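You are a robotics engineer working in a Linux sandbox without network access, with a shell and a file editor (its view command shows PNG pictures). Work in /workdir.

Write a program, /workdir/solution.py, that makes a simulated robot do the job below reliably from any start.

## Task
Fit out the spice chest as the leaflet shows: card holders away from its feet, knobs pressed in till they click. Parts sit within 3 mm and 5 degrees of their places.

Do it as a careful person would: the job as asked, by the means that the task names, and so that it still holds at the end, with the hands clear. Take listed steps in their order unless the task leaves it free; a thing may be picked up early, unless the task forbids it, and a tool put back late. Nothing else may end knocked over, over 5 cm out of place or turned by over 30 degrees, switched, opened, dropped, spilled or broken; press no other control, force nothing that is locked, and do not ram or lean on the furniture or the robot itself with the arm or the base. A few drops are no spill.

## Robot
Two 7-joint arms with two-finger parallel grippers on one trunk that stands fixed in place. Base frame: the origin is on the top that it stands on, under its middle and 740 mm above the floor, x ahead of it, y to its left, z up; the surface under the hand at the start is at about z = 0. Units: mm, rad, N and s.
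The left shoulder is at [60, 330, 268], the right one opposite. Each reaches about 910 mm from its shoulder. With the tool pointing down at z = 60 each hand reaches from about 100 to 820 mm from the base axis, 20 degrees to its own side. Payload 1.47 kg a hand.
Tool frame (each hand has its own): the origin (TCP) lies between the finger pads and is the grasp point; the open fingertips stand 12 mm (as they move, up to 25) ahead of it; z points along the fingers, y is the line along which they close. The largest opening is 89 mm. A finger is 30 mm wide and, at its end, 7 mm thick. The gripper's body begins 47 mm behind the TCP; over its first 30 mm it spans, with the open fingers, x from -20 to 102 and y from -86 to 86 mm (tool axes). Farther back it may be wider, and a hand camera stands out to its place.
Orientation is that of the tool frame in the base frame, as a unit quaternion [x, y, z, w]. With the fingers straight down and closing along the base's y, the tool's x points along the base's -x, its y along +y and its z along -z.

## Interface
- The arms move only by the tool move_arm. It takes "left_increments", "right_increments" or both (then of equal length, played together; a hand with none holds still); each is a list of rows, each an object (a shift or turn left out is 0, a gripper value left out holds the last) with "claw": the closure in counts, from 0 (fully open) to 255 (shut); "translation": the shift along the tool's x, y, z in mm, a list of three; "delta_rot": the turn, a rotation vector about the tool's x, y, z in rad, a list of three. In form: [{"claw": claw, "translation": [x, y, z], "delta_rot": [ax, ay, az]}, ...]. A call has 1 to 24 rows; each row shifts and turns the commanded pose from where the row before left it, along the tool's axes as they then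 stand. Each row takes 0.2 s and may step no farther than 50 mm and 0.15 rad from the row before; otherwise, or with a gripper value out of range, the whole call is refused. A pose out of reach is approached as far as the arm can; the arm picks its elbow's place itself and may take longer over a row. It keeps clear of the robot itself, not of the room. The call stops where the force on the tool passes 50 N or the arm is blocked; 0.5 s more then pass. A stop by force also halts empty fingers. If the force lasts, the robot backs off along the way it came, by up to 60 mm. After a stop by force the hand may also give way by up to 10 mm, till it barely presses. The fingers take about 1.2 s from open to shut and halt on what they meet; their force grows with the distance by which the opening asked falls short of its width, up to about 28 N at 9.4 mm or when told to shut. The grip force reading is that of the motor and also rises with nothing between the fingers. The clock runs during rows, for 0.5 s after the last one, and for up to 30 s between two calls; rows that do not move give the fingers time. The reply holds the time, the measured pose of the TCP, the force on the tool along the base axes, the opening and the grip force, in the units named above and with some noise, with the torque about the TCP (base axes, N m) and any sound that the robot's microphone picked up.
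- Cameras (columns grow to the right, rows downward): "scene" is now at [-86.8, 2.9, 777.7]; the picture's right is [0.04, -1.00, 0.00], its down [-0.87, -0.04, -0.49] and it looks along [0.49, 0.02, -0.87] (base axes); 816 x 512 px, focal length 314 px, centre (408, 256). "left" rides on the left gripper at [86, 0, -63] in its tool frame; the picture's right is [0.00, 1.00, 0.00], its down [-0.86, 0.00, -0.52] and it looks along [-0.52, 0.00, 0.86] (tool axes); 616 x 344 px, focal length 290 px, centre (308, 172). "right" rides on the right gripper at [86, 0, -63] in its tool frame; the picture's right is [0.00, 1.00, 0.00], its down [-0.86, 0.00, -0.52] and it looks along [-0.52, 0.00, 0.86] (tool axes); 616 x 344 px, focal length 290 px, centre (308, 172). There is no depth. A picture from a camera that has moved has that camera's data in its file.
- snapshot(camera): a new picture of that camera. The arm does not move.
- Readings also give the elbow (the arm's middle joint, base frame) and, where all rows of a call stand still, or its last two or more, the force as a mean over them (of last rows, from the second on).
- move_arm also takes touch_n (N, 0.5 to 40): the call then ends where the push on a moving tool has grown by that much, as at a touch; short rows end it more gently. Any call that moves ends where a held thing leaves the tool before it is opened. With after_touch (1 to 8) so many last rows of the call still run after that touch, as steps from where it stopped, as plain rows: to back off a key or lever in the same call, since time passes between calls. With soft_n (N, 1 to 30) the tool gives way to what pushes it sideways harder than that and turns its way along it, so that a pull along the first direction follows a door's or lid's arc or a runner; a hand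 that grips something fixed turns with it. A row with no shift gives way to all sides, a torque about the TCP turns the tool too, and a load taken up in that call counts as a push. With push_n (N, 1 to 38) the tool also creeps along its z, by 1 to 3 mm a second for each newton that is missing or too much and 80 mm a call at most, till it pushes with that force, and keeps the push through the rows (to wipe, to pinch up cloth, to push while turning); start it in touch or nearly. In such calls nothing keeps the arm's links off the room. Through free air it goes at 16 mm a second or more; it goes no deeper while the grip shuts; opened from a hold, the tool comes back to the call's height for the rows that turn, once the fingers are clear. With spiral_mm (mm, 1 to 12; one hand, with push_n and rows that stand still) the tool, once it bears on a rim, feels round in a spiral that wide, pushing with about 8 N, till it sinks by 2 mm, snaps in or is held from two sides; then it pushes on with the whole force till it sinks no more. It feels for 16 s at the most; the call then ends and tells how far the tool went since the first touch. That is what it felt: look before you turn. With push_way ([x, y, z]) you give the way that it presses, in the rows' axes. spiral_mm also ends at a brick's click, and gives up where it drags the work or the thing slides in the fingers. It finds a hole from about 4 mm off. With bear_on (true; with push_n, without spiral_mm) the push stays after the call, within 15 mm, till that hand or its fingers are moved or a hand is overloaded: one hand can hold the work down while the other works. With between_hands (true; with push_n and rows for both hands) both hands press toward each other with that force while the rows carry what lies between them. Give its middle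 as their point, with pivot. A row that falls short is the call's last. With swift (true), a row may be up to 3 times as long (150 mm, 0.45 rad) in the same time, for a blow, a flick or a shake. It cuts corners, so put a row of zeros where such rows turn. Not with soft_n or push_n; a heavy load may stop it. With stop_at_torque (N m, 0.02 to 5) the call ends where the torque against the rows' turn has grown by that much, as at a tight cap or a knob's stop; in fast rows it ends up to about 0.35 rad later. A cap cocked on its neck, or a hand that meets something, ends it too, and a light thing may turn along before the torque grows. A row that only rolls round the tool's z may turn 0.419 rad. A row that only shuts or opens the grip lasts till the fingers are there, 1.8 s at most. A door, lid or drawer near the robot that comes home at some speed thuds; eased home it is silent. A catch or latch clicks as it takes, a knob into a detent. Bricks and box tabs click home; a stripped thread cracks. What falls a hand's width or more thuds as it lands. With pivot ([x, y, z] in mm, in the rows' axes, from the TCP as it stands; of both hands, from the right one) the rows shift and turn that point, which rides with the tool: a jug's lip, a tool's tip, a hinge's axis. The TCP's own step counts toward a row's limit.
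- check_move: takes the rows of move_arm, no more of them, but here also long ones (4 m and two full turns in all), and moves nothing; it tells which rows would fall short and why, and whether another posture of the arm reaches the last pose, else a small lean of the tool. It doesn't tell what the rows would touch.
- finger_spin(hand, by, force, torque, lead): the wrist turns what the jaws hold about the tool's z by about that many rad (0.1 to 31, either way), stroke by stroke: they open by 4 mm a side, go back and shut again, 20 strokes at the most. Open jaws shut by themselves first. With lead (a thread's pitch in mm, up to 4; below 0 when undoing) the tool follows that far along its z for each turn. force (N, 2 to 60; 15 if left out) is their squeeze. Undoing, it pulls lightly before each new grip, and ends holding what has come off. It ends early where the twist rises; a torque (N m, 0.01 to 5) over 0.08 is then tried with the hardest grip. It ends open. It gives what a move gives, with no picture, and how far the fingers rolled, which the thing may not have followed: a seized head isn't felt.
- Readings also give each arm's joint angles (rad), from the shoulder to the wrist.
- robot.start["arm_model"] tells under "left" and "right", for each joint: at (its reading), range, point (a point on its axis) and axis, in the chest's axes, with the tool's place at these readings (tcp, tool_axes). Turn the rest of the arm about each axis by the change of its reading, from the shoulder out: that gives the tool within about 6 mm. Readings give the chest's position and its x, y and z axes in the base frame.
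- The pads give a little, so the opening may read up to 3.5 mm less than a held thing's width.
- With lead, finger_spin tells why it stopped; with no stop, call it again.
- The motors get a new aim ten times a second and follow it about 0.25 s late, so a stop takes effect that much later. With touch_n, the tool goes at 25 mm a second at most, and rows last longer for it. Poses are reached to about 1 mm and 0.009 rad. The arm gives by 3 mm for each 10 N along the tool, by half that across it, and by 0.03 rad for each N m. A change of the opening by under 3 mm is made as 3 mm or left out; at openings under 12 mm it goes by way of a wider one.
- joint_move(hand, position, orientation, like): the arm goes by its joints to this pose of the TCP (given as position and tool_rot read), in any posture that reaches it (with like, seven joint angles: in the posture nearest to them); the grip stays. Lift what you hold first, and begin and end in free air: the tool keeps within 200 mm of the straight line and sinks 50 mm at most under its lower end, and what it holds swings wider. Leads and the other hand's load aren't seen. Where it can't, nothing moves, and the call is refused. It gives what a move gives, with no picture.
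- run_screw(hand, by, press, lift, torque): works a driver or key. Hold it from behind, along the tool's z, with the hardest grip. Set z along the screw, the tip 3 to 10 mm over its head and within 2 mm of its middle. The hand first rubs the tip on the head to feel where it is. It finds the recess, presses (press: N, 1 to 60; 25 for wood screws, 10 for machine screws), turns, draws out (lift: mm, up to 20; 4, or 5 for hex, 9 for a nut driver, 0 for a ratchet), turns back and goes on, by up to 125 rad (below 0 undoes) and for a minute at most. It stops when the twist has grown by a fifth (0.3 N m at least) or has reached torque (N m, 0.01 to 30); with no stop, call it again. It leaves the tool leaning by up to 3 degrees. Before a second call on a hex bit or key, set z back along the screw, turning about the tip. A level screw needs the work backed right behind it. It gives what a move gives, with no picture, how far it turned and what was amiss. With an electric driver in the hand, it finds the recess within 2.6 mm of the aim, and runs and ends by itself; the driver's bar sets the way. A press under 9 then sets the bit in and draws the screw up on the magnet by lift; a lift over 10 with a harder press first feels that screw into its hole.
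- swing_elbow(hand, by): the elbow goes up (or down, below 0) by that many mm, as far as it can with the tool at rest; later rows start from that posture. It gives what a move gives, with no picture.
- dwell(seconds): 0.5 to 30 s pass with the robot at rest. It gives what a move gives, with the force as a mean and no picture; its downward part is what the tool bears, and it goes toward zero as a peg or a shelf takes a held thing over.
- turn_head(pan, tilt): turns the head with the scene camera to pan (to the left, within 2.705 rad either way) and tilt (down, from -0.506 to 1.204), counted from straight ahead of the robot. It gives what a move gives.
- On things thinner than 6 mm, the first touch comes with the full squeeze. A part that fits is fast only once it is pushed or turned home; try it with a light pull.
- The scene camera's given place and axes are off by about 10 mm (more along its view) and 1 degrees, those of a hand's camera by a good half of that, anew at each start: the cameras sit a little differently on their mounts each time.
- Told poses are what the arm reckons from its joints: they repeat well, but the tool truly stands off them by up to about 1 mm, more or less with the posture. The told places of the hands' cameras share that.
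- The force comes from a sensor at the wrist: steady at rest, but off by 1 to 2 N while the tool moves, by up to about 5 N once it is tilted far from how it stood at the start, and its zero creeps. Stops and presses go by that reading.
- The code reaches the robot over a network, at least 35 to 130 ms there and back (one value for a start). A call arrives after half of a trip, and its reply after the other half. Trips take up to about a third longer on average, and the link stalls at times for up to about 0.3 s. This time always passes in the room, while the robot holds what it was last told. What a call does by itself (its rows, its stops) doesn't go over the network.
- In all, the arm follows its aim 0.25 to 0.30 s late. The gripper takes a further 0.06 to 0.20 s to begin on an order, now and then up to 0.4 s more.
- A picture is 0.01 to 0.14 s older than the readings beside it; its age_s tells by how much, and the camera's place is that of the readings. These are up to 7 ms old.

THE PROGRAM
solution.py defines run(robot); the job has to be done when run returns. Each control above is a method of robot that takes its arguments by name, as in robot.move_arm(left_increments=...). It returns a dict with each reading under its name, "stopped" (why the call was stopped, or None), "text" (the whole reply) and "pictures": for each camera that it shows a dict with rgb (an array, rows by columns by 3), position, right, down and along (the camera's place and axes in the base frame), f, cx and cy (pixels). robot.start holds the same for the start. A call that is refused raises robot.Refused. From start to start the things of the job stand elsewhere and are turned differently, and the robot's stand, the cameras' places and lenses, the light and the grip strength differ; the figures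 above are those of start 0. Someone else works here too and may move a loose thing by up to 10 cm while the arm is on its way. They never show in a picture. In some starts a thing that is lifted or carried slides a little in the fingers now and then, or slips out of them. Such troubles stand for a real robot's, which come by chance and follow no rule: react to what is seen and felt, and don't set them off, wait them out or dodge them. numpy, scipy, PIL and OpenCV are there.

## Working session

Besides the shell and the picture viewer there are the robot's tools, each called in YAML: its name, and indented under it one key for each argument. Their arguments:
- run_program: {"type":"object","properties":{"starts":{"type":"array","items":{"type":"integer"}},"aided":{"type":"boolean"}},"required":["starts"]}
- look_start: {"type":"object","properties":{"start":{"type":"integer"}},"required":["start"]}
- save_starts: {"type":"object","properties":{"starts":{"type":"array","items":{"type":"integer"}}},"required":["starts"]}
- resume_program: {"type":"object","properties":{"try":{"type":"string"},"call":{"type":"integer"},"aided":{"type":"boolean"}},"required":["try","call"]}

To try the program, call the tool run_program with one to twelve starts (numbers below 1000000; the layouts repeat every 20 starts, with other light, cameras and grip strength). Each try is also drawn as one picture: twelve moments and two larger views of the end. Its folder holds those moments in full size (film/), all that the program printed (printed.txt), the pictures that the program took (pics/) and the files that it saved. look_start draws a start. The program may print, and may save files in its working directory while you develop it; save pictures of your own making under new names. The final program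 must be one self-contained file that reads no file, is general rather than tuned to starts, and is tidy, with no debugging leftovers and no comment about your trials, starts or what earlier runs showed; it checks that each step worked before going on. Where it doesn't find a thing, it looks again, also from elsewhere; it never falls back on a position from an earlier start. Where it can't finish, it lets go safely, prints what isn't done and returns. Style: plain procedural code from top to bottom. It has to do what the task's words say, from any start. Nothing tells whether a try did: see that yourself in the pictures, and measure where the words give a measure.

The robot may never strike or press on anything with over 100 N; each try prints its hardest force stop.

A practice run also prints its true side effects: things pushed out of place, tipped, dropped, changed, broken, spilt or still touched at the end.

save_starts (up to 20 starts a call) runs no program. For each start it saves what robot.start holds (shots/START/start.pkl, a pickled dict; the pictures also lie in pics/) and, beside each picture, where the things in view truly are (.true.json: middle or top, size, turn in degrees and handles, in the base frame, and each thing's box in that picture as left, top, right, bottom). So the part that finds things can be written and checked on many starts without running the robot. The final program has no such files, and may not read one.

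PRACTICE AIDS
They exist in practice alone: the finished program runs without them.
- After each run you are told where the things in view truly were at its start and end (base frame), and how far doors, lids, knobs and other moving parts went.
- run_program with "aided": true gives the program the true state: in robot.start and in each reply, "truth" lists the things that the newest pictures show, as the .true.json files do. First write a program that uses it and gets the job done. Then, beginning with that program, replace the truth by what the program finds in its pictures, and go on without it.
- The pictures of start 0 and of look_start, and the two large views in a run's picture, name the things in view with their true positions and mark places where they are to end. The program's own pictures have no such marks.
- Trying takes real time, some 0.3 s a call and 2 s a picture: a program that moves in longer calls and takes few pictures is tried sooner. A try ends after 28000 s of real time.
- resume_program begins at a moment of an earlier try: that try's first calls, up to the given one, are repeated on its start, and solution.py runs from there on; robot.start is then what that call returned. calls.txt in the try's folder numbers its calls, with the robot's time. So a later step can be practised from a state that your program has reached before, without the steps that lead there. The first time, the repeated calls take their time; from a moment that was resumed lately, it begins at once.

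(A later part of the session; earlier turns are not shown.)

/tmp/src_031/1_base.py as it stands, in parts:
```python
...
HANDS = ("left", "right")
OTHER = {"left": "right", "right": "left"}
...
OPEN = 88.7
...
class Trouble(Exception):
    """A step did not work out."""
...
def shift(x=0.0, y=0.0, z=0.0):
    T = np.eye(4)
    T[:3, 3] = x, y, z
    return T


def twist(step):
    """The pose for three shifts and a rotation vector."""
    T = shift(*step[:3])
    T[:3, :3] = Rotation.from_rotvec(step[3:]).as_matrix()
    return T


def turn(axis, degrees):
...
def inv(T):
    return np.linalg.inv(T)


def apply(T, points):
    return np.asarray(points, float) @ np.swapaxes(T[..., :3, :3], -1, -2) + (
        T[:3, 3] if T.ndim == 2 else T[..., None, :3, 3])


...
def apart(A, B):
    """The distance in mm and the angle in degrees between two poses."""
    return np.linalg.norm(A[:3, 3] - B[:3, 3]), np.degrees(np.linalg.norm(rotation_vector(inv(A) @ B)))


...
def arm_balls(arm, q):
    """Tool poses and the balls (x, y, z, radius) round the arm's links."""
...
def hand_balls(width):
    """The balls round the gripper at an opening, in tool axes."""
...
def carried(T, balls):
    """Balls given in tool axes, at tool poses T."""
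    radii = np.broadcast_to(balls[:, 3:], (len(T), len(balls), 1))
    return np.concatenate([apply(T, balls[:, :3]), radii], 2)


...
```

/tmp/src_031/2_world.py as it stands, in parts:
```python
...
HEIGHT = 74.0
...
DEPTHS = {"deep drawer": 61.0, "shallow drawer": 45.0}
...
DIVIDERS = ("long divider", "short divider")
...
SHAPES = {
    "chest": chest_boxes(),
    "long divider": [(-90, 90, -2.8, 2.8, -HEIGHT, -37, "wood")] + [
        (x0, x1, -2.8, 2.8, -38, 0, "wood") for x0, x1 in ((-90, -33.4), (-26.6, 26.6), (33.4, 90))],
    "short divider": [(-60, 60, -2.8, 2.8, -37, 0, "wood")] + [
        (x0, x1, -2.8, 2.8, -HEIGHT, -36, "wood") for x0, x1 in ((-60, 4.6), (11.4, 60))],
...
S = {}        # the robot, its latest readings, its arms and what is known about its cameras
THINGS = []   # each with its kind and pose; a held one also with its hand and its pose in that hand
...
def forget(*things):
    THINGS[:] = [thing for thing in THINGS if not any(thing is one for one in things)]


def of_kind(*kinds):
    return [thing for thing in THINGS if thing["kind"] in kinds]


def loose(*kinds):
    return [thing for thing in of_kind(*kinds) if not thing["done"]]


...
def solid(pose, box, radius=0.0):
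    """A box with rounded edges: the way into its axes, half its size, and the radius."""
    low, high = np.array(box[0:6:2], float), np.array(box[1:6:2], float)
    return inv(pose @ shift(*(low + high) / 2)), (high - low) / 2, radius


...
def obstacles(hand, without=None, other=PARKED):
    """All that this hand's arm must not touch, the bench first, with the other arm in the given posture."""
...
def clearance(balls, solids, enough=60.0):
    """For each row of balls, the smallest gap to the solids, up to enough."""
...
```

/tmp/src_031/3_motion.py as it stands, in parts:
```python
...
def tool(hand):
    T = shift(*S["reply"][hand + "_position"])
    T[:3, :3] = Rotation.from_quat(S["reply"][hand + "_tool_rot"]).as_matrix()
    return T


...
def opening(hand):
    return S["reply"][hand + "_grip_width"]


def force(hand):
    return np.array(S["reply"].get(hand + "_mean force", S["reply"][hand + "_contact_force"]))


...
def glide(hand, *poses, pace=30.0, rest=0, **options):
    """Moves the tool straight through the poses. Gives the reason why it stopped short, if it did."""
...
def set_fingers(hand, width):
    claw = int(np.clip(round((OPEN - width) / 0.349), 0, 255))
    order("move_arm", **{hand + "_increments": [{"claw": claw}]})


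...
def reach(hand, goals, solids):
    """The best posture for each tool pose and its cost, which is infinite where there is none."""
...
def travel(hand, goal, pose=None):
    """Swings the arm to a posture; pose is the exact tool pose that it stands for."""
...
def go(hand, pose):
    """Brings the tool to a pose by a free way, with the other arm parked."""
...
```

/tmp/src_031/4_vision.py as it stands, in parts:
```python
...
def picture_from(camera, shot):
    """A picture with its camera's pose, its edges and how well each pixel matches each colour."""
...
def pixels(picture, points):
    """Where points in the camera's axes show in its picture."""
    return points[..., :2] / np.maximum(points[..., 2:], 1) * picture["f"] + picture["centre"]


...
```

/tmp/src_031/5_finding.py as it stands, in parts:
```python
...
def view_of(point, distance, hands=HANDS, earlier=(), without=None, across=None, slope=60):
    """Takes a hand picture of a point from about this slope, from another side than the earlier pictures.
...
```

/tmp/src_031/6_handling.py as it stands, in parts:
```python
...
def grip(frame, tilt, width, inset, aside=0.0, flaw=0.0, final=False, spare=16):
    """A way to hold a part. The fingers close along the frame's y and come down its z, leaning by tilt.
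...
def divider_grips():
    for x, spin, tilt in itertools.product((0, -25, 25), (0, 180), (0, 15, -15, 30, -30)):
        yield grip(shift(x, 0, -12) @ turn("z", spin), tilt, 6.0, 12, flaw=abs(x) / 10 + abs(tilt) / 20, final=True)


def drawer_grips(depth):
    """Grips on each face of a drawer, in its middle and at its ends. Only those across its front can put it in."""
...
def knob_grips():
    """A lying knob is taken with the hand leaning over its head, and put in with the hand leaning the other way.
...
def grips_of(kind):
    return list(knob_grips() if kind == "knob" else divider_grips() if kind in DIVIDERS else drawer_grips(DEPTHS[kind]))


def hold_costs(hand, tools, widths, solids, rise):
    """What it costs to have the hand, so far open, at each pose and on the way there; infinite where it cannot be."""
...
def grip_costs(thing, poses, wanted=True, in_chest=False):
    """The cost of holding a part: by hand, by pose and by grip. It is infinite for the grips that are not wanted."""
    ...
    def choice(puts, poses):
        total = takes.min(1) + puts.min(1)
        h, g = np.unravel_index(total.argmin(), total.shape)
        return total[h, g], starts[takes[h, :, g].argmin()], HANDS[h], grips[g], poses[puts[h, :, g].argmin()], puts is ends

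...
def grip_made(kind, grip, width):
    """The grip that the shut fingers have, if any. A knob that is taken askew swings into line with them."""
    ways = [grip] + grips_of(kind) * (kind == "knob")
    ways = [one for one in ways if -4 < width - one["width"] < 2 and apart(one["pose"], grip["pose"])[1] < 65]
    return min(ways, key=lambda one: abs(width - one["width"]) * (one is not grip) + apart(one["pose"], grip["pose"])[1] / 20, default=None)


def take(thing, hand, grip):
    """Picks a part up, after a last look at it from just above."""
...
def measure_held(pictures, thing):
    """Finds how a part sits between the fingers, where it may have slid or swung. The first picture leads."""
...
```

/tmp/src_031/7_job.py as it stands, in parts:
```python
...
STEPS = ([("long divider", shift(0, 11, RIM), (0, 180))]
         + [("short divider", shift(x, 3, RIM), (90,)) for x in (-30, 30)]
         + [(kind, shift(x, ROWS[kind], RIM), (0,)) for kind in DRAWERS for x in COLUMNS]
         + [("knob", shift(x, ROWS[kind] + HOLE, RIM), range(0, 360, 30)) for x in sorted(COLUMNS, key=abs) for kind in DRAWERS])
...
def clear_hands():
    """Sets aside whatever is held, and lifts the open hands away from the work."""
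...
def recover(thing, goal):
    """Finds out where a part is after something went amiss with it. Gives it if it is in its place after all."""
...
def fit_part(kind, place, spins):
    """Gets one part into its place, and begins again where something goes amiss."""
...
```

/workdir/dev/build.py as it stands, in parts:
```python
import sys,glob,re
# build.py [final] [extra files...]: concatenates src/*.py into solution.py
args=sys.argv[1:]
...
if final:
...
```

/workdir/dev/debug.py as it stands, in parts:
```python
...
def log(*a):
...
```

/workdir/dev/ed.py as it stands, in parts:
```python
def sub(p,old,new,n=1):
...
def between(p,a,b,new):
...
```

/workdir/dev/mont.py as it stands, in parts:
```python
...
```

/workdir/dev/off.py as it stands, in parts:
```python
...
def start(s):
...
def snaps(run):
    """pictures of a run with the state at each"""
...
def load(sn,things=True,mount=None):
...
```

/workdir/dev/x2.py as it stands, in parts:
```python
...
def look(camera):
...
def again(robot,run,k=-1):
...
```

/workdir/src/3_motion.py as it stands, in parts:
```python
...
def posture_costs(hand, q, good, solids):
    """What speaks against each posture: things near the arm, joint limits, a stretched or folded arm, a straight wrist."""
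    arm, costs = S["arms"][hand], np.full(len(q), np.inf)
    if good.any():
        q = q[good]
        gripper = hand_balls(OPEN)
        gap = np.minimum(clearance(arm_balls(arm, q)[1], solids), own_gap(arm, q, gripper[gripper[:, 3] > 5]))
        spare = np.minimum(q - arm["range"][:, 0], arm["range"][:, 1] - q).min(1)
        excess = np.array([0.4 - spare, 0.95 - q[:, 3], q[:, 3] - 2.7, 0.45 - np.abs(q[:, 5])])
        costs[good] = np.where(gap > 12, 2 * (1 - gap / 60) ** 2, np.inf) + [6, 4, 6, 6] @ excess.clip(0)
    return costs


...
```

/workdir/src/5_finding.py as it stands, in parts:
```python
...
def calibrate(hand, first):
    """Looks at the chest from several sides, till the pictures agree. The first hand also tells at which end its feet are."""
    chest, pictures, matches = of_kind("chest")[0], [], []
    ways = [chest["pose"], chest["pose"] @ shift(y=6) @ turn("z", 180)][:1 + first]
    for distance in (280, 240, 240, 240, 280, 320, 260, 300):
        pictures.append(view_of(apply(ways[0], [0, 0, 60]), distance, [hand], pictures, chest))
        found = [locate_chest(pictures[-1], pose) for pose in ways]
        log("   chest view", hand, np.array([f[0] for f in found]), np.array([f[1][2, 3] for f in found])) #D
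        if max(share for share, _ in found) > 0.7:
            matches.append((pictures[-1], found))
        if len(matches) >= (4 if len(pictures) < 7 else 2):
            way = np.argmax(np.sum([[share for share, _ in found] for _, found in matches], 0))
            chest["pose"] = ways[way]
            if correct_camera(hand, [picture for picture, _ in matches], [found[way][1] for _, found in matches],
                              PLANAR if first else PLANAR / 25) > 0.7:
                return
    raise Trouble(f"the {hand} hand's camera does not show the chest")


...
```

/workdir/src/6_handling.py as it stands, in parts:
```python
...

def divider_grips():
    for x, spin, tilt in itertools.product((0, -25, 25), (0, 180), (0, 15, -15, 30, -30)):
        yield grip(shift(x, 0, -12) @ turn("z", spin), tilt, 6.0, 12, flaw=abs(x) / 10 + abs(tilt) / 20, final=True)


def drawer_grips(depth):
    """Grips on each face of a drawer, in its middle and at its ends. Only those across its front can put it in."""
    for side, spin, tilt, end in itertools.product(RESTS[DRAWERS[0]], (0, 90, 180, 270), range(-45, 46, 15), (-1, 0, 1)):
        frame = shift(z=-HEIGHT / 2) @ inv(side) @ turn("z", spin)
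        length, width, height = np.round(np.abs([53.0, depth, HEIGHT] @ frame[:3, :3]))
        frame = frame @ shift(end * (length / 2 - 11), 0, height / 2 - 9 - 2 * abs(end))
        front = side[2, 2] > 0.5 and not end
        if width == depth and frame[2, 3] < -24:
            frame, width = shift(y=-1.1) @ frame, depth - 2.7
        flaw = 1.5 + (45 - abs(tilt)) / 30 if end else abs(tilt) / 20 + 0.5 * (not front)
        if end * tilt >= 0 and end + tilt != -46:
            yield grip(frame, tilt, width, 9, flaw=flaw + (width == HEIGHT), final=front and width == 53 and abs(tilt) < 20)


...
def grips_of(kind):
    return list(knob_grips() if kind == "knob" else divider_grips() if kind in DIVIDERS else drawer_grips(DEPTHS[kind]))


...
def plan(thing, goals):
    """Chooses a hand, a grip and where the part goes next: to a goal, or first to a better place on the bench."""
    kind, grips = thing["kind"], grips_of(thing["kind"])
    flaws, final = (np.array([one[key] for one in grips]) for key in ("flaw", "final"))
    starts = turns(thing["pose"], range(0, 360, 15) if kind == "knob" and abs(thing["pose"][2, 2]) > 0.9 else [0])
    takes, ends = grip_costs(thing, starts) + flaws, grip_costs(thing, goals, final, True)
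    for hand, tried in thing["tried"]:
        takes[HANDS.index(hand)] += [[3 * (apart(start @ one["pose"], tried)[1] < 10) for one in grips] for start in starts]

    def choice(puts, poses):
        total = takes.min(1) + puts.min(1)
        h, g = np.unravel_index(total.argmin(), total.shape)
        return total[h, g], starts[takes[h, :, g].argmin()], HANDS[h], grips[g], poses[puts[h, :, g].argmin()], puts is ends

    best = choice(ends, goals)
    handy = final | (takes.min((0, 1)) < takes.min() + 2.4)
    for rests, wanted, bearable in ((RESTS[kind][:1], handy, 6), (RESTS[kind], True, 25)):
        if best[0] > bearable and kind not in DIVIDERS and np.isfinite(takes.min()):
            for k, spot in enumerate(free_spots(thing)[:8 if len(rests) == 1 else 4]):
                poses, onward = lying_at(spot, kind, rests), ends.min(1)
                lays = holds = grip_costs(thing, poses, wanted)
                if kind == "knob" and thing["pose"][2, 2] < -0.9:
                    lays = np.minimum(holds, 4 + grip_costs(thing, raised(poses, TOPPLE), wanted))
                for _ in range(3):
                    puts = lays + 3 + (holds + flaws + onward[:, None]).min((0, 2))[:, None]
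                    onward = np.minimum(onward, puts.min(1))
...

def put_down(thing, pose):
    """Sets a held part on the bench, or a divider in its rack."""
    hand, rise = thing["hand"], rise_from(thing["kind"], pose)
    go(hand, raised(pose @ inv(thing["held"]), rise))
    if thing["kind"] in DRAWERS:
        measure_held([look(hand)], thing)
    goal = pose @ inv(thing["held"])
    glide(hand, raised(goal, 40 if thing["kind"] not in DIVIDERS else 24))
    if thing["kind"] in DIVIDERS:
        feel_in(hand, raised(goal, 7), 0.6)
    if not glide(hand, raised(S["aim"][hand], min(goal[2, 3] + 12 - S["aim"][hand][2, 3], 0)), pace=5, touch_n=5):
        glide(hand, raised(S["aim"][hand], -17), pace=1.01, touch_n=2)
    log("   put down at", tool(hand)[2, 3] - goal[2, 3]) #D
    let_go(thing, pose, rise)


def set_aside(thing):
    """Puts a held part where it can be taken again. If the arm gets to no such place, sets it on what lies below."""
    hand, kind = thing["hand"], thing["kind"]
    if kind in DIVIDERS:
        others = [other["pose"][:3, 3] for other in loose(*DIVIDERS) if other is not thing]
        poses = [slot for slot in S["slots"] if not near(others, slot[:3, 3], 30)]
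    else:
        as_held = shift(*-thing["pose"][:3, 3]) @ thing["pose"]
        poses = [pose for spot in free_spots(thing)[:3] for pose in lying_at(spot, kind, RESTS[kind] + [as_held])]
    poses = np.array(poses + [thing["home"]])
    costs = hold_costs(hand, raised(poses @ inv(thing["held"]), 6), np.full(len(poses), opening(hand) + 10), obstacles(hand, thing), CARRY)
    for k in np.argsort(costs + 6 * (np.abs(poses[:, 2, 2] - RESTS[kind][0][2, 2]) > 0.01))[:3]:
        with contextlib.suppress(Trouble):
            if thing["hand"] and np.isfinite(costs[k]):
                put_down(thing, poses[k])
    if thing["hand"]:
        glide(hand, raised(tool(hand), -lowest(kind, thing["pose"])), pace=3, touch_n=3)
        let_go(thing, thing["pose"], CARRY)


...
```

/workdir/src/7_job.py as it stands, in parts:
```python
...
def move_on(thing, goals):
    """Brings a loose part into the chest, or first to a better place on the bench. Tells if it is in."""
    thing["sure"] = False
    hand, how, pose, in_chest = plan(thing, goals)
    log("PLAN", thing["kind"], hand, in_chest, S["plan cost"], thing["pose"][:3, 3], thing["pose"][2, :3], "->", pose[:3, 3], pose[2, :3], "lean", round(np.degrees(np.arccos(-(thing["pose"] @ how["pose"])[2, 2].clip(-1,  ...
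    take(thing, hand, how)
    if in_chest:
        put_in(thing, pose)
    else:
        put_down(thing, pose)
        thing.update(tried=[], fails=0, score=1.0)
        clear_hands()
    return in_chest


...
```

```bash
cd /workdir; cat > /tmp/e.py <<'E'
exec(open('/workdir/dev/ed.py').read())
sub(3,"gap = np.minimum(clearance(arm_balls(arm, q)[1], solids), own_gap","gap = np.minimum(clearance(arm_balls(arm, q)[1][:, 1:], solids), own_gap")
sub(5,"""        pictures.append(view_of(apply(ways[0], [0, 0, 60]), distance, [hand], pictures, chest))
""","""        try:
            pictures.append(view_of(apply(ways[0], [0, 0, 60]), distance, [hand], pictures, chest))
        except Trouble:
            continue
""")
E
python3 /tmp/e.py; cat dev/ed.py dev/x5.py dev/x4.py; cat > /tmp/a.py <<'E'
exec(open('/workdir/dev/off.py').read())
ims=[]
for s in (40,41,44,48,49,50,52,53,55):
    L=snaps(f'033_start{s}'); p=load(L[-1])
    c=pixels(p,apply(inv(p['pose']),(of_kind('chest')[0]['pose'][:3,3]+of_kind('rack')[0]['pose'][:3,3])/2)).astype(int)
    x,y=np.clip(c[0]-120,0,816-240),np.clip(c[1]-120,0,512-240)
    ims.append(cv2.resize(p['raw'][y:y+240,x:x+240],None,fx=2,fy=2,interpolation=cv2.INTER_CUBIC))
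Image.fromarray(np.vstack([np.hstack(ims[i:i+3]) for i in (0,3,6)])).save('/workdir/pics/a.png')
E
python3 /tmp/a.py
```

```text
def sub(p,old,new,n=1):
    p='/workdir/src/'+[f for f in __import__('os').listdir('/workdir/src') if f.startswith(str(p))][0]
    s=open(p).read(); assert s.count(old)>=1,(p,old); s=s.replace(old,new) if n==0 else s.replace(old,new,n); open(p,'w').write(s)
def between(p,a,b,new):
    p='/workdir/src/'+[f for f in __import__('os').listdir('/workdir/src') if f.startswith(str(p))][0]
    s=open(p).read(); i=s.index(a); j=s.index(b,i+1) if b else len(s); open(p,'w').write(s[:i]+new+s[j:])
# practice only: lets go of a divider on the way from the rack to the chest
import os
class Dropped(Exception): pass
START=int(os.getcwd().split('start')[-1]) if 'start' in os.getcwd() else 0
_put_in=put_in
def put_in(thing,goal):
    rng=np.random.default_rng(int(abs(S['mount']['left'][0])*1e4)); n=len([t for t in of_kind(*DIVIDERS) if t['done']])
    if n<rng.choice([0,0,1,2]): return _put_in(thing,goal)
    hand=thing['hand']; f=rng.uniform(0.1,0.85); A=S['aim'][hand]; park(OTHER[hand])
    Bs=[raised(g@inv(thing['held']),74+35) for g in turns(goal,[0])]; way=between(A,Bs[0],20)
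    k=max(int(f*len(way)),1); way=[A]+way[:k+2]
    steps=[inv(a)@b for a,b in zip(way,way[1:])]; rows=[{"translation": s[:3,3].tolist(), "delta_rot": rotation_vector(s).tolist()} for s in steps]
    rows[k-1]['claw']=170
    order('move_arm',**{hand+'_increments':rows[-24:]}); S['aim'][hand]=tool(hand); log('DROP',thing['kind'],f)
    order('dwell',seconds=1); look(hand); raise Dropped
_run=run
def run(robot):
    try: _run(robot)
    except Dropped:
        for t in THINGS: t['hand']=None
        head_view(0,1)
import json,glob
from PIL import Image
def bench_from(run,k):
    L=pickle.load(open(f'/workdir/runs/{run}/snaps.pkl','rb'))
    fs=sorted((f for f in glob.glob(f'/workdir/runs/{run}/pics/*.png') if not f.split('/')[-1].startswith('000_')),key=lambda f:int(f.split('/')[-1].split('_')[0]))
    f=fs[len(fs)-len(L):][k]; j=json.load(open(f[:-4]+'.json')); j['rgb']=np.array(Image.open(f).convert('RGB'))
    r=S['reply']; S['reply']=L[k]['reply']; S['bench']=picture_from('scene',j); S['reply']=r
def run(robot):
    global glance,find,move_on
    again(robot,'031_start102',121); bench_from('031_start102',117)
    g,f,m=glance,find,move_on
    def m1(*a):
        global glance,find,move_on
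        glance,find,move_on=g,f,m; return True
    glance=lambda k:None; find=lambda k:[t for t in loose('knob') if t['pose'][2,3]>70][0]; move_on=m1
    find('knob')['tried']=[('left',np.eye(4))]
    try: fit_part(*STEPS[-1])
    except Trouble as e: print('STOPPED',e)
    clear_hands()
```

```bash
cd /workdir; cat src/4_vision.py
```

```text
# ---------------------------------------------------------------- fitting models to pictures

COLOURS = (None, "grey", "white", "wood", "dark", "red", "other", "brown")
PLANAR = np.array([15, 15, 1e-3, 1e-5, 1e-5, 0.2])   # how far a standing thing's pose may give in a fit


def ramp(value, zero, one):
    return np.clip((value - zero) / (one - zero), 0, 1)


def camera_pose(shot):
    return frame_of(shot["position"], [shot["right"], shot["down"], shot["along"]])


def picture_from(camera, shot):
    """A picture with its camera's pose, its edges and how well each pixel matches each colour."""
    told = tool(camera) @ S["eye"][camera] if camera in HANDS else camera_pose(shot)
    rgb = cv2.GaussianBlur(np.asarray(shot["rgb"], np.float32), (0, 0), 0.7)
    value = rgb.mean(2)
    warm, yellow = np.log((rgb[..., 0] + 4) / (rgb[..., 1] + 4)), np.log((rgb[..., 1] + 4) / (rgb[..., 2] + 4))
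    grey = (np.abs(warm - 0.04) < 0.14) & (np.abs(yellow - 0.04) < 0.14) & (value > 60) & (value < 200)
    cast = [np.median(np.r_[part[grey][::5], np.full(500, usual)]) for part, usual in ((warm, 0.09), (yellow, 0.1), (value, 130))]
    warm, yellow, light = warm - cast[0], yellow - cast[1], value / cast[2]
    hue, strength = np.degrees(np.arctan2(yellow, warm)), np.hypot(warm, yellow)
    colours = [np.zeros_like(value),
               ramp(strength, 0.2, 0.1),
               ramp(strength, 0.25, 0.15) * ramp(light, 1.1, 1.3),
               np.maximum(ramp(strength, 0.08, 0.16) * ramp(hue, 42, 52) * ramp(hue, 120, 100),
                          ramp(light, 1.25, 1.4) * ramp(yellow - warm, 0.03, 0.08)),
               ramp(strength, 0.1, 0.22) * ramp(hue, 18, 28) * ramp(hue, 62, 50) * ramp(light, 1.05, 0.8),
               ramp(strength, 0.22, 0.36) * ramp(hue, 36, 29) * ramp(hue, -10, 0) * ramp(light, 0.2, 0.3),
               np.maximum(ramp(strength, 0.15, 0.25), ramp(light, 1.3, 1.45))]
    colours.append(colours[COLOURS.index("dark")] * (1 - colours[COLOURS.index("red")]))
    across, down = (cv2.Sobel(rgb, cv2.CV_32F, *way, scale=0.125) for way in ((1, 0), (0, 1)))
    slopes = np.dstack([(across * across).sum(2), 2 * (across * down).sum(2), (down * down).sum(2)])
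    slopes /= (slopes[..., 0] + slopes[..., 2] + (0.05 * (value + 40)) ** 2)[..., None]
    picture = {"camera": camera, "told": told, "pose": told @ twist(S["mount"][camera]), "f": shot["f"], "rgb": rgb,
               "centre": np.array([shot["cx"], shot["cy"]]) - 0.5, "colours": np.dstack(colours), "slopes": slopes}
    if camera in HANDS:
        picture["robot"] = hand_solids(camera)[:4] + hand_solids(OTHER[camera])
    else:
        picture["robot"] = [solid(np.eye(4), (-90, 30, -25, 25, 0, 280))] + [
            solid(shift(*ball[:3]), (0,) * 6, 0.9 * ball[3]) for hand in HANDS for ball in robot_balls(hand, joints(hand))]
    return picture


def look(camera):
    return picture_from(camera, S["robot"].snapshot(camera=camera)["pictures"][camera])


def hand_solids(hand):
    """What a hand hides in a picture: its fingers, then its body and its camera."""
    tip, half = tip_reach(opening(hand)), opening(hand) / 2
    boxes = [(-16, 16, *sorted((side * (half + 1), side * (half + thick))), -47, tip - back)
             for side in (-1, 1) for thick, back in ((7, 0), (14, 11))]
    boxes += [(-14, 14, -half - 48, half + 48, -70, tip - 48), (-45, 45, -55, 55, -260, -47), (45, 113, -17, 17, -115, -65)]
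    return [solid(tool(hand), box, 1.5) for box in boxes]


def pixels(picture, points):
    """Where points in the camera's axes show in its picture."""
    return points[..., :2] / np.maximum(points[..., 2:], 1) * picture["f"] + picture["centre"]


def within(picture, at, border=3):
    return ((at >= border) & (at <= np.array(picture["rgb"].shape[1::-1]) - 1 - border)).all(-1)


def sample(image, at, way=cv2.INTER_LINEAR):
    at = at.astype(np.float32)
    return cv2.remap(image, at[..., 0], at[..., 1], way, borderMode=cv2.BORDER_REPLICATE)


def first_hit(eye, points, solids, grow=0.0):
    """At what share of the way from the eye to each point the first solid lies."""
    hit = np.full(len(points), np.inf)
    if not len(points):
        return hit
    middle = points.mean(0)
    spread = np.linalg.norm(points - middle, axis=1).max()
    sight = np.linspace(eye, middle, 12)
    for into, half, radius in solids:
        half = half + radius + grow - 0.05
        if np.linalg.norm(np.maximum(np.abs(apply(into, sight)) - half, 0), axis=1).min() < spread + 50:
            start = apply(into, eye)
            way = apply(into, points) - start + 1e-9
            one, other = (-half - start) / way, (half - start) / way
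            enter, leave = np.minimum(one, other).max(1), np.maximum(one, other).min(1)
            hit = np.where((enter < leave) & (leave >= 0), np.minimum(hit, enter), hit)
    return hit


def unhidden(eye, points, solids, grow=0.0):
    """Which points the eye sees past the solids."""
    return first_hit(eye, points, solids, grow) > 1


def hiders(picture, without=None):
    return picture["robot"] + [one for thing in THINGS if thing is not without and thing["kind"] != "clutter"
                               for one in solids_of(thing["kind"], thing["pose"])]


@functools.cache
def box_model(kind):
    """Points on a shape's edges with their directions, and points on its skin with their colours."""
    boxes = SHAPES[kind]
    low, high = (np.array([box[first:6:2] for box in boxes], float) for first in (0, 1))
    size = np.linalg.norm(high.max(0) - low.min(0))

    def colour_at(points):
        found = np.zeros(len(points), int)
        for box, a, b in zip(boxes, low, high):
            found[((points > a) & (points < b)).all(1)] = COLOURS.index(box[6])
        return found

    def spaced(a, b, step):
        count = max(round((b - a) / step), 1)
        return a + (np.arange(count) + 0.5) * (b - a) / count

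    edges, skin = [], []
    for (box, a, b), axis in itertools.product(zip(boxes, low, high), range(3)):
        along, u, v = np.roll(np.eye(3), -axis, 0) * [[1], [0.1], [0.1]]
        grid = [spaced(a[i], b[i], size / 55) if i == axis else (a[i], b[i]) for i in range(3)]
        points = np.array(list(itertools.product(*grid)))
        q = [colour_at(points + s * u + t * v) for s in (-1, 1) for t in (-1, 1)]
        flat = ((q[0] == q[1]) & (q[2] == q[3])) | ((q[0] == q[2]) & (q[1] == q[3]))
        edges += [np.r_[point, along] for point in points[~flat]]
        grid = [(a[i], b[i]) if i == axis else spaced(a[i], b[i], size / 9) for i in range(3)]
        points = np.array(list(itertools.product(*grid)))
        bare = colour_at(points + 0.1 * along) * colour_at(points - 0.1 * along) == 0
        skin += [np.r_[point, COLOURS.index(box[6])] for point in points[bare]]
    for x, y, z, radius in BORES.get(kind, []):
        edges += [(x + radius * np.cos(t), y + radius * np.sin(t), z, -np.sin(t), np.cos(t), 0) for t in np.arange(16) * np.pi / 8]
    skin = np.array(skin)
    if kind in DRAWERS:
        card = DEPTHS[kind] / 2 - 8.7
        skin = skin[(skin[:, 2] < 0) | (np.abs(skin[:, 0]) > 15) | (np.abs(skin[:, 1] - card) > 6)]
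        skin = np.vstack([skin, [(x, card + y, 1, COLOURS.index("white")) for x in range(-10, 11, 4) for y in (-1.5, 1.5)]])
    return np.unique(np.round(edges, 3), axis=0), skin


@functools.cache
def knob_model():
    """A grid of points on the knob with their normals."""
    length = np.r_[0, np.cumsum(np.linalg.norm(np.diff(KNOB, axis=0), axis=1))]
    line = np.column_stack([np.interp(np.arange(0, length[-1], 0.5), length, column) for column in KNOB.T])
    dz, dr = unit(np.gradient(line, axis=0)).T
    angle = np.arange(48) * np.pi / 24

    def turned(z, r):
        return np.dstack([np.outer(r, np.cos(angle)), np.outer(r, np.sin(angle)), np.outer(z, np.ones(48))])

    return turned(*line.T), turned(-dr, dz)


# Points on the outline of the open fingers, with its direction there, in tool axes.
FINGER_EDGES = np.array([point for s in (-1, 1) for point in (
    [(x, 44.4 * s, 10.2, 1, 0, 0) for x in range(-11, 12)] + [(-14.5, 44.4 * s, z, 0, 0, 1) for z in range(-16, 9)]
    + [(15.8, 51.4 * s, z / 2, 0, 0, 1) for z in range(4, 17)] + [(14.2, y / 4 * s, 10.85, 0, 1, 0) for y in range(188, 200)])])


def outward(kind, eye):
    """The edges and the skin of a shape that face an eye, all in the shape's axes."""
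    if kind == "fingers":
        return FINGER_EDGES, None
    if kind != "knob":
        own = [solid(np.eye(4), box) for box in SHAPES[kind]]
        return [part[unhidden(eye, part[:, :3], own)] for part in box_model(kind)]
    points, normals = knob_model()
    facing = ((eye - points) * normals).sum(2) > 0
    rim = (facing != np.roll(facing, 1, 1)) | (facing != np.vstack([facing[:1], facing[:-1]]))
    rays = unit(points[rim] - eye)
    probes = (points[rim] + 0.5 * normals[rim])[:, None] + np.arange(-25.0, 25)[:, None] * rays[:, None]
    free = (np.hypot(probes[..., 0], probes[..., 1]) >= np.interp(probes[..., 2], *KNOB.T)).all(1)
    skin = 0.8 * points[::3, ::4][facing[::3, ::4]] + [0, 0, 2]
    return (np.hstack([points[rim], unit(np.cross(normals[rim], rays))])[free],
            np.c_[skin, np.full(len(skin), COLOURS.index("brown"))])


def image_normals(picture, seen, edges):
    at = pixels(picture, apply(seen, edges[:, :3]))
    along = unit(pixels(picture, apply(seen, edges[:, :3] + 0.1 * edges[:, 3:])) - at)
    return at, np.c_[-along[:, 1], along[:, 0]]


def scores(picture, kind, pose, solids, shifts=np.zeros((1, 3))):
    """How well edges and colours match with the shape at each shift from the pose, and how much of it shows."""
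    eye, seen = picture["pose"][:3, 3], inv(picture["pose"]) @ pose
    total, shown = 1, 0
    for part in outward(kind, apply(inv(pose), eye)):
        part = part[::len(part) // 130 + 1] if len(shifts) > 1 else part
        at = pixels(picture, apply(seen, part[:, :3]) + (shifts @ picture["pose"][:3, :3])[:, None])
        shows = within(picture, at) & unhidden(eye, apply(pose, part[:, :3]), solids)
        column, row = np.where(shows, np.moveaxis(at, 2, 0) + 0.5, 0).astype(int)
        if part.shape[1] == 6:
            x, y = image_normals(picture, seen, part)[1].T
            match = (picture["slopes"][row, column] * np.c_[x * x, x * y, y * y]).sum(2)
        else:
            match = picture["colours"][row, column, part[:, 3].astype(int)]
        total *= np.sqrt(np.where(shows, match, 0.4).mean(1).clip(0))
        shown += 0.5 * shows.mean(1)
    return total, shown


def search(picture, kind, poses, span, solids, plane=np.eye(3)[:2]):
    """The best match among the poses, each shifted by up to span in a plane: its score and pose."""
    best = (0.0, poses[0])
    for pose in poses:
        step = max(1.5 * np.linalg.norm(pose[:3, 3] - picture["pose"][:3, 3]) / picture["f"], span / 12)
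        steps = np.arange(-round(span / step), round(span / step) + 1) * step
        shifts = np.array(list(itertools.product(steps, steps))) @ plane
        match = scores(picture, kind, pose, solids, shifts)[0]
        if match.max() > best[0]:
            best = (match.max(), shift(*shifts[match.argmax()]) @ pose)
    return best


def edge_near(picture, at, normals, width):
    """The nearest clear edge across each point: its offset in pixels, and whether there is one."""
    steps = np.arange(-width - 1, width + 1.01, 0.5)
    profile = sample(picture["rgb"], at[:, None] + steps[:, None] * normals[:, None], cv2.INTER_CUBIC)
    slope = np.linalg.norm(profile[:, 2:] - profile[:, :-2], axis=2)
    before, peak, after = slope[:, :-2], slope[:, 1:-1], slope[:, 2:]
    merit = np.where((peak >= before) & (peak > after), peak * np.exp(-(steps[2:-2] / width) ** 2), 0)
    pick = np.arange(len(at)), merit.argmax(1)
    offset = steps[2:-2][pick[1]] + 0.25 * (before - after)[pick] / np.minimum((before - 2 * peak + after)[pick], -1e-6)
    return offset, (merit[pick] > 0) & (peak[pick] > 0.035 * (profile.mean((1, 2)) + 60))


def fit(views, give, widths=(4, 2.5, 1.5, 1.5)):
    """Adjusts parameters, each free by about its give, until the shapes' edges lie on those of the pictures.

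    A view is a picture, a kind, the solids that may hide it, and its pose in the camera's axes as a function
    of the parameters. Gives the parameters and the share of the edge points that were found in place.
    """
    x = np.zeros(len(give))
    for width in widths:
        pairs, count = [], 0
        for picture, kind, solids, seen in views:
            T = seen(x)
            edges = outward(kind, inv(T)[:3, 3])[0]
            at, normals = image_normals(picture, T, edges)
            shows = within(picture, at) & unhidden(picture["pose"][:3, 3], apply(picture["pose"] @ T, edges[:, :3]), solids)
            if shows.any():
                edges, at, normals, count = edges[shows], at[shows], normals[shows], count + shows.sum()
                offset, found = edge_near(picture, at, normals, width * (3 if kind == "fingers" else 1))
                pairs.append((picture, seen, edges[found, :3], normals[found], ((at * normals).sum(1) + offset)[found]))
        if not pairs:
            return x, 0.0

        def misses(y):
            return np.concatenate([(pixels(picture, apply(seen(y), points)) * normals).sum(1) - where
                                   for picture, seen, points, normals, where in pairs])

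        miss = misses(x)
        J = np.column_stack([(misses(x + 1e-3 * nudge) - miss) * 1e3 for nudge in np.diag(give)])
        step = np.zeros(len(x))
        for _ in range(6):
            weight = 1 / (1 + ((miss + J @ step) / (0.25 * width)) ** 2)
            step = -np.linalg.solve(J.T @ (weight[:, None] * J) + np.eye(len(x)), J.T @ (weight * miss) + x / give)
        x = x + step * give
    S["last fit"] = pairs, x #D
    return x, (np.abs(miss + J @ step) < 0.8).sum() / count


def nudged(pose, step):
    """The pose moved by a step along, and turned about, the room's axes through its own origin."""
    T = twist(np.r_[0, 0, 0, step[3:]]) @ pose
    T[:3, 3] = pose[:3, 3] + step[:3]
    return T


def refine(picture, kind, pose, solids, give=PLANAR, **options):
    into = inv(picture["pose"])
    x, share = fit([(picture, kind, solids, lambda x: into @ nudged(pose, x))], give, **options)
    return nudged(pose, x), share


def match_near(picture, kind, poses, span, solids):
    """Searches coarsely, then finely, then fits. Gives the score, how much shows, and the pose."""
    pose = search(picture, kind, poses, span, solids)[1]
    pose = search(picture, kind, turns(pose, range(-6, 7, 2)), 5, solids)[1]
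    pose = refine(picture, kind, pose, solids)[0]
    score, shown = scores(picture, kind, pose, solids)
    return score[0], shown[0], pose


def colour_of(picture, colour):
    return np.ascontiguousarray(picture["colours"][..., COLOURS.index(colour)])


def patches(picture, mask, height, size, solids, least=0.45):
    """Places at a height where the mask shows a patch of about this size that the solids do not hide."""
    step = max(size / 8, 2.5)
    grid = np.dstack(np.meshgrid(np.arange(-100, 1100, step), np.arange(-750, 750, step), [height])).astype(float)
    at = pixels(picture, apply(inv(picture["pose"]), grid))
    match = sample(mask, at) * within(picture, at)
    match[match > 0] *= unhidden(picture["pose"][:3, 3], grid[match > 0], solids, 3.0)
    match = cv2.GaussianBlur(match, (0, 0), 0.3 * size / step, borderType=cv2.BORDER_CONSTANT)
    tops = (match >= cv2.dilate(match, np.ones((7, 7)))) & (match > least)
    return grid[tops][np.argsort(-match[tops])]


def turns(pose, degrees):
    return [nudged(pose, np.radians([0, 0, 0, 0, 0, angle])) for angle in degrees]


def rough_judge(picture, kind, solids):
    """A quick and forgiving score for many poses at once, as a function of the poses and of the blur in pixels."""
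    grid = np.dstack(np.meshgrid(*(np.arange(1, size + 1, 3) for size in picture["rgb"].shape[1::-1])))
    rays = np.c_[(grid.reshape(-1, 2) - picture["centre"]) / picture["f"], np.ones(grid[..., 0].size)]
    depth = 1000 * first_hit(picture["pose"][:3, 3], apply(picture["pose"], 1000 * rays), solids, 2.0).reshape(grid.shape[:2])
    strength, gaps = picture["slopes"] @ [1, 0, 1], []
    for angle in np.arange(12) * np.pi / 12:
        across = picture["slopes"] @ [np.sin(angle) ** 2, -np.sin(angle) * np.cos(angle), np.cos(angle) ** 2]
        edge = cv2.morphologyEx(np.uint8((strength > 0.3) & (across > 0.94 * strength)), cv2.MORPH_OPEN, np.ones((2, 2)))
        gaps.append(cv2.distanceTransform(1 - edge, cv2.DIST_L2, 3))
    gaps, parts = np.dstack(gaps), [np.random.default_rng(0).permutation(part)[:count] for part, count in zip(box_model(kind), (70, 50))]
    low, high = (np.array([box[first:6:2] for box in SHAPES[kind]]) for first in (0, 1))
    middle, half = (low.min(0) + high.max(0)) / 2, (high.max(0) - low.min(0)) / 2

    def judge(poses, blur):
        seen, total = inv(picture["pose"]) @ poses, 1
        for part in parts:
            side = np.where(np.abs(part[:, :3] - middle) > half - 2.6, np.sign(part[:, :3] - middle), 0)
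            facing = ((inv(seen)[:, None, :3, 3] - part[:, :3]) * side > 0).any(2)
            points = apply(seen, part[:, :3])
            at = pixels(picture, points)
            inside = within(picture, at)
            column, row = np.where(inside, np.moveaxis(at, 2, 0) + 0.5, 0).astype(int)
            if part.shape[1] == 6:
                along = pixels(picture, apply(seen, part[:, :3] + part[:, 3:])) - at
                way = np.round(np.arctan2(along[..., 1], along[..., 0]) * 12 / np.pi).astype(int) % 12
                match = 1 / (1 + (gaps[row, column, way] / blur) ** 2)
            else:
                match = picture["colours"][row, column, part[:, 3].astype(int)]
            match = np.where(inside & (points[..., 2] < depth[row // 3, column // 3]), match, 0.35)
            total *= 0.05 + (match * facing).sum(1) / (facing.sum(1) + 1)
        return total

    return judge


def tumbled(pictures, screens, kind, place):
    """Poses that match the pictures for a part that lies propped any way near a place, by a narrowing random search."""
    judges = [rough_judge(picture, kind, solids) for picture, solids in zip(pictures, screens)]
    chance, centring = np.random.default_rng(0), shift(*-np.array(MIDDLE[kind]))

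    def rated(middles, spins, blur):
        poses = np.tile(np.eye(4), (len(middles), 1, 1))
        poses[:, :3, :3], poses[:, :3, 3] = Rotation.from_quat(spins).as_matrix(), middles
        return np.prod([judge(poses @ centring, blur) for judge in judges], 0)

    middles = np.c_[place[:2] + chance.normal(0, 35, (20000, 2)), chance.triangular(0, 30, 140, 20000)]
    spins = unit(chance.normal(size=(20000, 4)))
    for keep, steps, stride, blur in ((1000, 15, 10, 12), (300, 40, 6, 8), (80, 80, 3, 5), (12, 100, 1, 3)):
        merit = rated(middles, spins, blur)
        best = np.argsort(-merit)[:keep]
        middles, spins, merit = middles[best], spins[best], merit[best]
        for _ in range(steps):
            step = chance.normal(0, stride, (keep, 7)) * (chance.random((keep, 7)) < 0.6)
            tried = middles + step[:, :3], unit(spins + step[:, 3:] / 110)
            new = rated(*tried, blur)
            better = new > merit
            middles[better], spins[better], merit[better] = tried[0][better], tried[1][better], new[better]
    found = []
    for k in np.argsort(-merit):
        pose = shift(*middles[k]) @ twist(np.r_[0, 0, 0, Rotation.from_quat(spins[k]).as_rotvec()])
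        if all(apart(pose, other)[0] > 5 for other in found):
            found.append(pose)
    poses = []
    for pose, flip in itertools.product(found[:3], (np.eye(4), turn("x", 180), turn("y", 180), turn("z", 180))):
        views = [(picture, kind, solids, lambda x, into=inv(picture["pose"]) @ pose @ flip: into @ twist(x) @ centring)
                 for picture, solids in zip(pictures, screens)]
        poses.append(pose @ flip @ twist(fit(views, np.array([4, 4, 4, 0.1, 0.1, 0.1]), (6, 4, 2.5, 1.5))[0]) @ centring)
    return poses
```

View /workdir/pics/a.png

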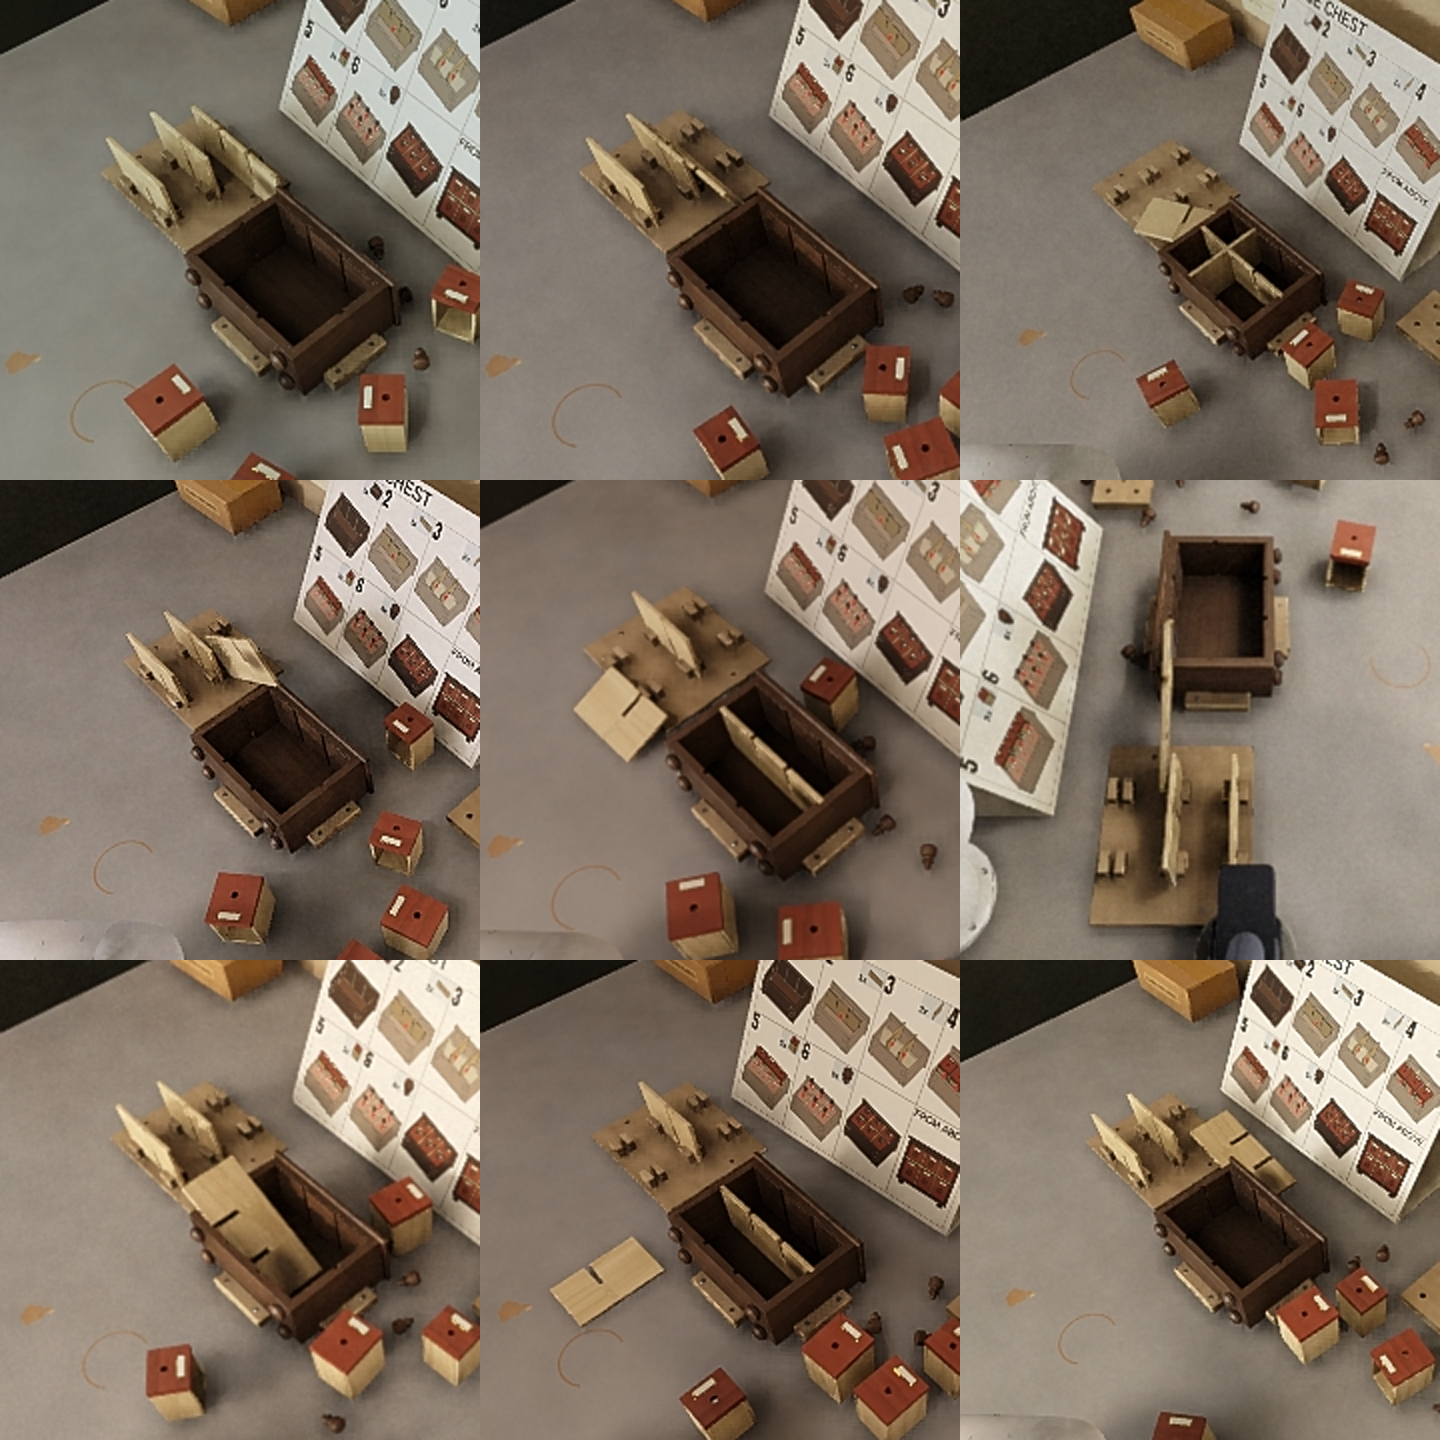

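```bash
cd /workdir; cp -r src /tmp/src_034; cat > /tmp/e.py <<'E'
exec(open('/workdir/dev/ed.py').read())
between(6,"def divider_grips():","def drawer_grips(",'''def divider_grips(length):
    """Grips on a divider's faces, from its top and from its ends, and across it. Only those from its top can put it in."""
    middle = shift(z=-HEIGHT / 2)
    for side, spin, tilt in itertools.product((0, 90, -90), (0, 180), range(-45, 46, 15)):
        for x in (0, -22, 22) if side else (0, -25, 25, 15 - length / 2, length / 2 - 15):
            frame = middle @ turn("y", side) @ shift(x, 0, (length if side else HEIGHT) / 2 - 12) @ turn("z", spin)
            yield grip(frame, tilt, 6.0, 12, flaw=abs(x) / 10 + abs(tilt) / 20 + 3 * (abs(tilt) > 30), final=not side)
    for side, spin, share in itertools.product((90, -90), (0, 180), (-0.37, -0.2, 0, 0.2, 0.37)):
        for inset, tilt in ((1.8, 0), (9, 0), (9, 25), (9, -25)):
            frame = middle @ shift(share * length) @ turn("x", side) @ turn("z", spin)
            yield grip(frame, tilt, HEIGHT, inset, flaw=4 - 8 * abs(share) + abs(tilt) / 20 + 2 * (inset < 5), spare=10)


''')
sub(6,"""    return list(knob_grips() if kind == "knob" else divider_grips() if kind in DIVIDERS else drawer_grips(DEPTHS[kind]))
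""","""    if kind in DIVIDERS:
        return list(divider_grips(2 * SHAPES[kind][0][1]))
    return list(knob_grips() if kind == "knob" else drawer_grips(DEPTHS[kind]))
""")
sub(6,'''"""Chooses a hand, a grip and where the part goes next: to a goal, or first to a better place on the bench."""''',
'''"""Chooses a hand, a grip and where the part goes next: to a goal, or first to a better place on the bench.

    A divider that cannot go straight to a goal gets no such place: it has to change hands.
    """''')
sub(6,"""    best = choice(ends, goals)
""","""    best = choice(ends, goals)
    if kind in DIVIDERS and best[0] > 16:
        best = min(best, choice(np.full(ends.shape, 12.0), [None]), key=lambda option: option[0])
""")
sub(6,"def put_down(thing, pose):",'''def hand_over(thing, goals):
    """Passes a held divider in the air to the other hand, with a grip that can put it in. Gives the goal that suits it."""
    giver, taker, grips = thing["hand"], OTHER[thing["hand"]], grips_of(thing["kind"])
    ends = grip_costs(thing, goals, [one["final"] for one in grips], True)[HANDS.index(taker)]
    giving = inv(thing["held"])
    fingers = [solid(shift(*ball[:3]), (0,) * 6, ball[3]) for ball in carried(giving[None], hand_balls(opening(giver)))[0]]
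    room = clearance(carried(np.array([one["pose"] for one in grips]), hand_balls(grips[0]["open"])), fingers, 40)
    costs = ends.min(0) + [one["flaw"] for one in grips] + np.where(room > 12, (40 - room) / 4, np.inf)
    chance, options = np.random.default_rng(0), []
    meetings = np.array([twist(np.r_[chance.normal((450, 0, 300), (70, 90, 20)), spin])
                         for spin in Rotation.from_quat(chance.normal(size=(3000, 4))).as_rotvec()])
    for k in np.argsort(costs)[:8]:
        tools = {giver: meetings @ giving, taker: meetings @ grips[k]["pose"]}
        facing = np.argsort(tools["left"][:, 1, 2] - tools["right"][:, 1, 2] + 2 * sum(T[:, 2, 2] for T in tools.values()))[:60]
        total = costs[k] + sum(hold_costs(hand, T[facing], np.full(60, OPEN), obstacles(hand, thing), 60) for hand, T in tools.items())
        options.append((total.min(), k, meetings[facing[total.argmin()]]))
    cost, k, meeting = min(options, key=lambda option: option[0])
    log("   hand over", cost, costs[k], room[k], grips[k]["flaw"], meeting[:3, 3], (meeting @ giving)[:3, 2], (meeting @ grips[k]["pose"])[:3, 2]) #D
    if not np.isfinite(cost):
        raise Trouble(f"the {thing['kind']} cannot change hands")
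    go(giver, meeting @ giving)
    ready = meeting @ grips[k]["pose"] @ shift(z=-70)
    travel(taker, reach(taker, ready[None], obstacles(taker, thing))[0][0], ready)
    set_fingers(taker, grips[k]["open"])
    measure_held([look(giver), look(taker)], thing)
    goal = thing["pose"] @ grips[k]["pose"]
    stopped = glide(taker, goal @ shift(z=-40), goal, pace=5, touch_n=4)
    if not stopped:
        set_fingers(taker, 0)
        log("   gripped", opening(taker), force(taker), apart(goal, tool(taker))) #D
    got = not stopped and grip_made(thing["kind"], grips[k], opening(taker))
    free, width = (giver, thing["grip"]["open"]) if got else (taker, grips[k]["open"])
    if got:
        thing.update(hand=taker, held=inv(tool(taker)) @ thing["pose"], grip=got)
    set_fingers(free, width)
    glide(free, S["aim"][free] @ shift(z=-70))
    set_fingers(free, OPEN)
    if not got:
        raise Trouble(f"the other hand did not get hold of the {thing['kind']}")
    return goals[ends[:, k].argmin()]


def put_down(thing, pose):''')
sub(7,"""    take(thing, hand, how)
    if in_chest:
""","""    take(thing, hand, how)
    if pose is None:
        pose, in_chest = hand_over(thing, goals), True
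    if in_chest:
""")
sub(7,'"->", pose[:3, 3], pose[2, :3], "lean"','"->", *(() if pose is None else (pose[:3, 3], pose[2, :3])), "lean"')
E
python3 /tmp/e.py
grep -h "PLAN.*divider" runs/031*/log.txt | awk '{print $3,$7}' | sort -k2 -n | tail -8
cat > dev/x6.py <<'E'
# practice only: goes on after a practice drop (runs 033)
import json,glob,os
from PIL import Image
def bench_from(run):
    L=pickle.load(open(f'/workdir/runs/{run}/snaps.pkl','rb'))
    fs=sorted((f for f in glob.glob(f'/workdir/runs/{run}/pics/*.png') if not f.split('/')[-1].startswith('000_')),key=lambda f:int(f.split('/')[-1].split('_')[0]))
    k=[i for i,sn in enumerate(L[:-1]) if sn['cam']=='scene'][-1]
    f=fs[len(fs)-len(L):][k]; j=json.load(open(f[:-4]+'.json')); j['rgb']=np.array(Image.open(f).convert('RGB'))
    r=S['reply']; S['reply']=L[k]['reply']; S['bench']=picture_from('scene',j); S['reply']=r
def run(robot):
    name=open('/workdir/dev/which.txt').read().split()
    here=np.array(robot.start['left_position'])
    best=None
    for n in name:
        sn=pickle.load(open(f'/workdir/runs/{n}/snaps.pkl','rb'))[-1]
        d=abs(sn['reply']['clock']-robot.start['clock'])
        if best is None or d<best[0]: best=(d,n)
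    n=best[1]; again(robot,n); bench_from(n); log('resuming',best)
    thing=[t for t in loose(*DIVIDERS) if t.get('grip')][0]; thing.update(fell=True,tried=[('left',np.eye(4))]); forget(thing)
    step=STEPS[len([t for t in THINGS if t['done']])]
    try:
        clear_hands(); recover(thing,of_kind('chest')[0]['pose']@step[1])
        for t in loose(*DIVIDERS): t['fails']=int(abs(t['pose'][2,3]-80)<2 and t['pose'][2,2]>.999)
        fit_part(*step)
    except Trouble as e: print('STOPPED',e)
    clear_hands()
E
ls runs | grep 033 | grep -v start43 > dev/which.txt; for s in 40 41 44 48 49 50 52 53 55; do echo $s $(tail -1 runs/033_start$s/calls.txt); done; python3 dev/build.py dev/x2.py dev/x6.py
```

```text
long 1.20
long 1.20
long 1.20
long 1.20
short 3.67
long 3.69
long 3.69
short 4.44
40 57 146.9 s snapshot
41 58 144.2 s snapshot
44 128 254.7 s snapshot
48 57 143.6 s snapshot
49 92 191.4 s snapshot
50 66 159.3 s snapshot
52 58 135.0 s snapshot
53 97 203.0 s snapshot
55 57 137.0 s snapshot
2062 lines
```

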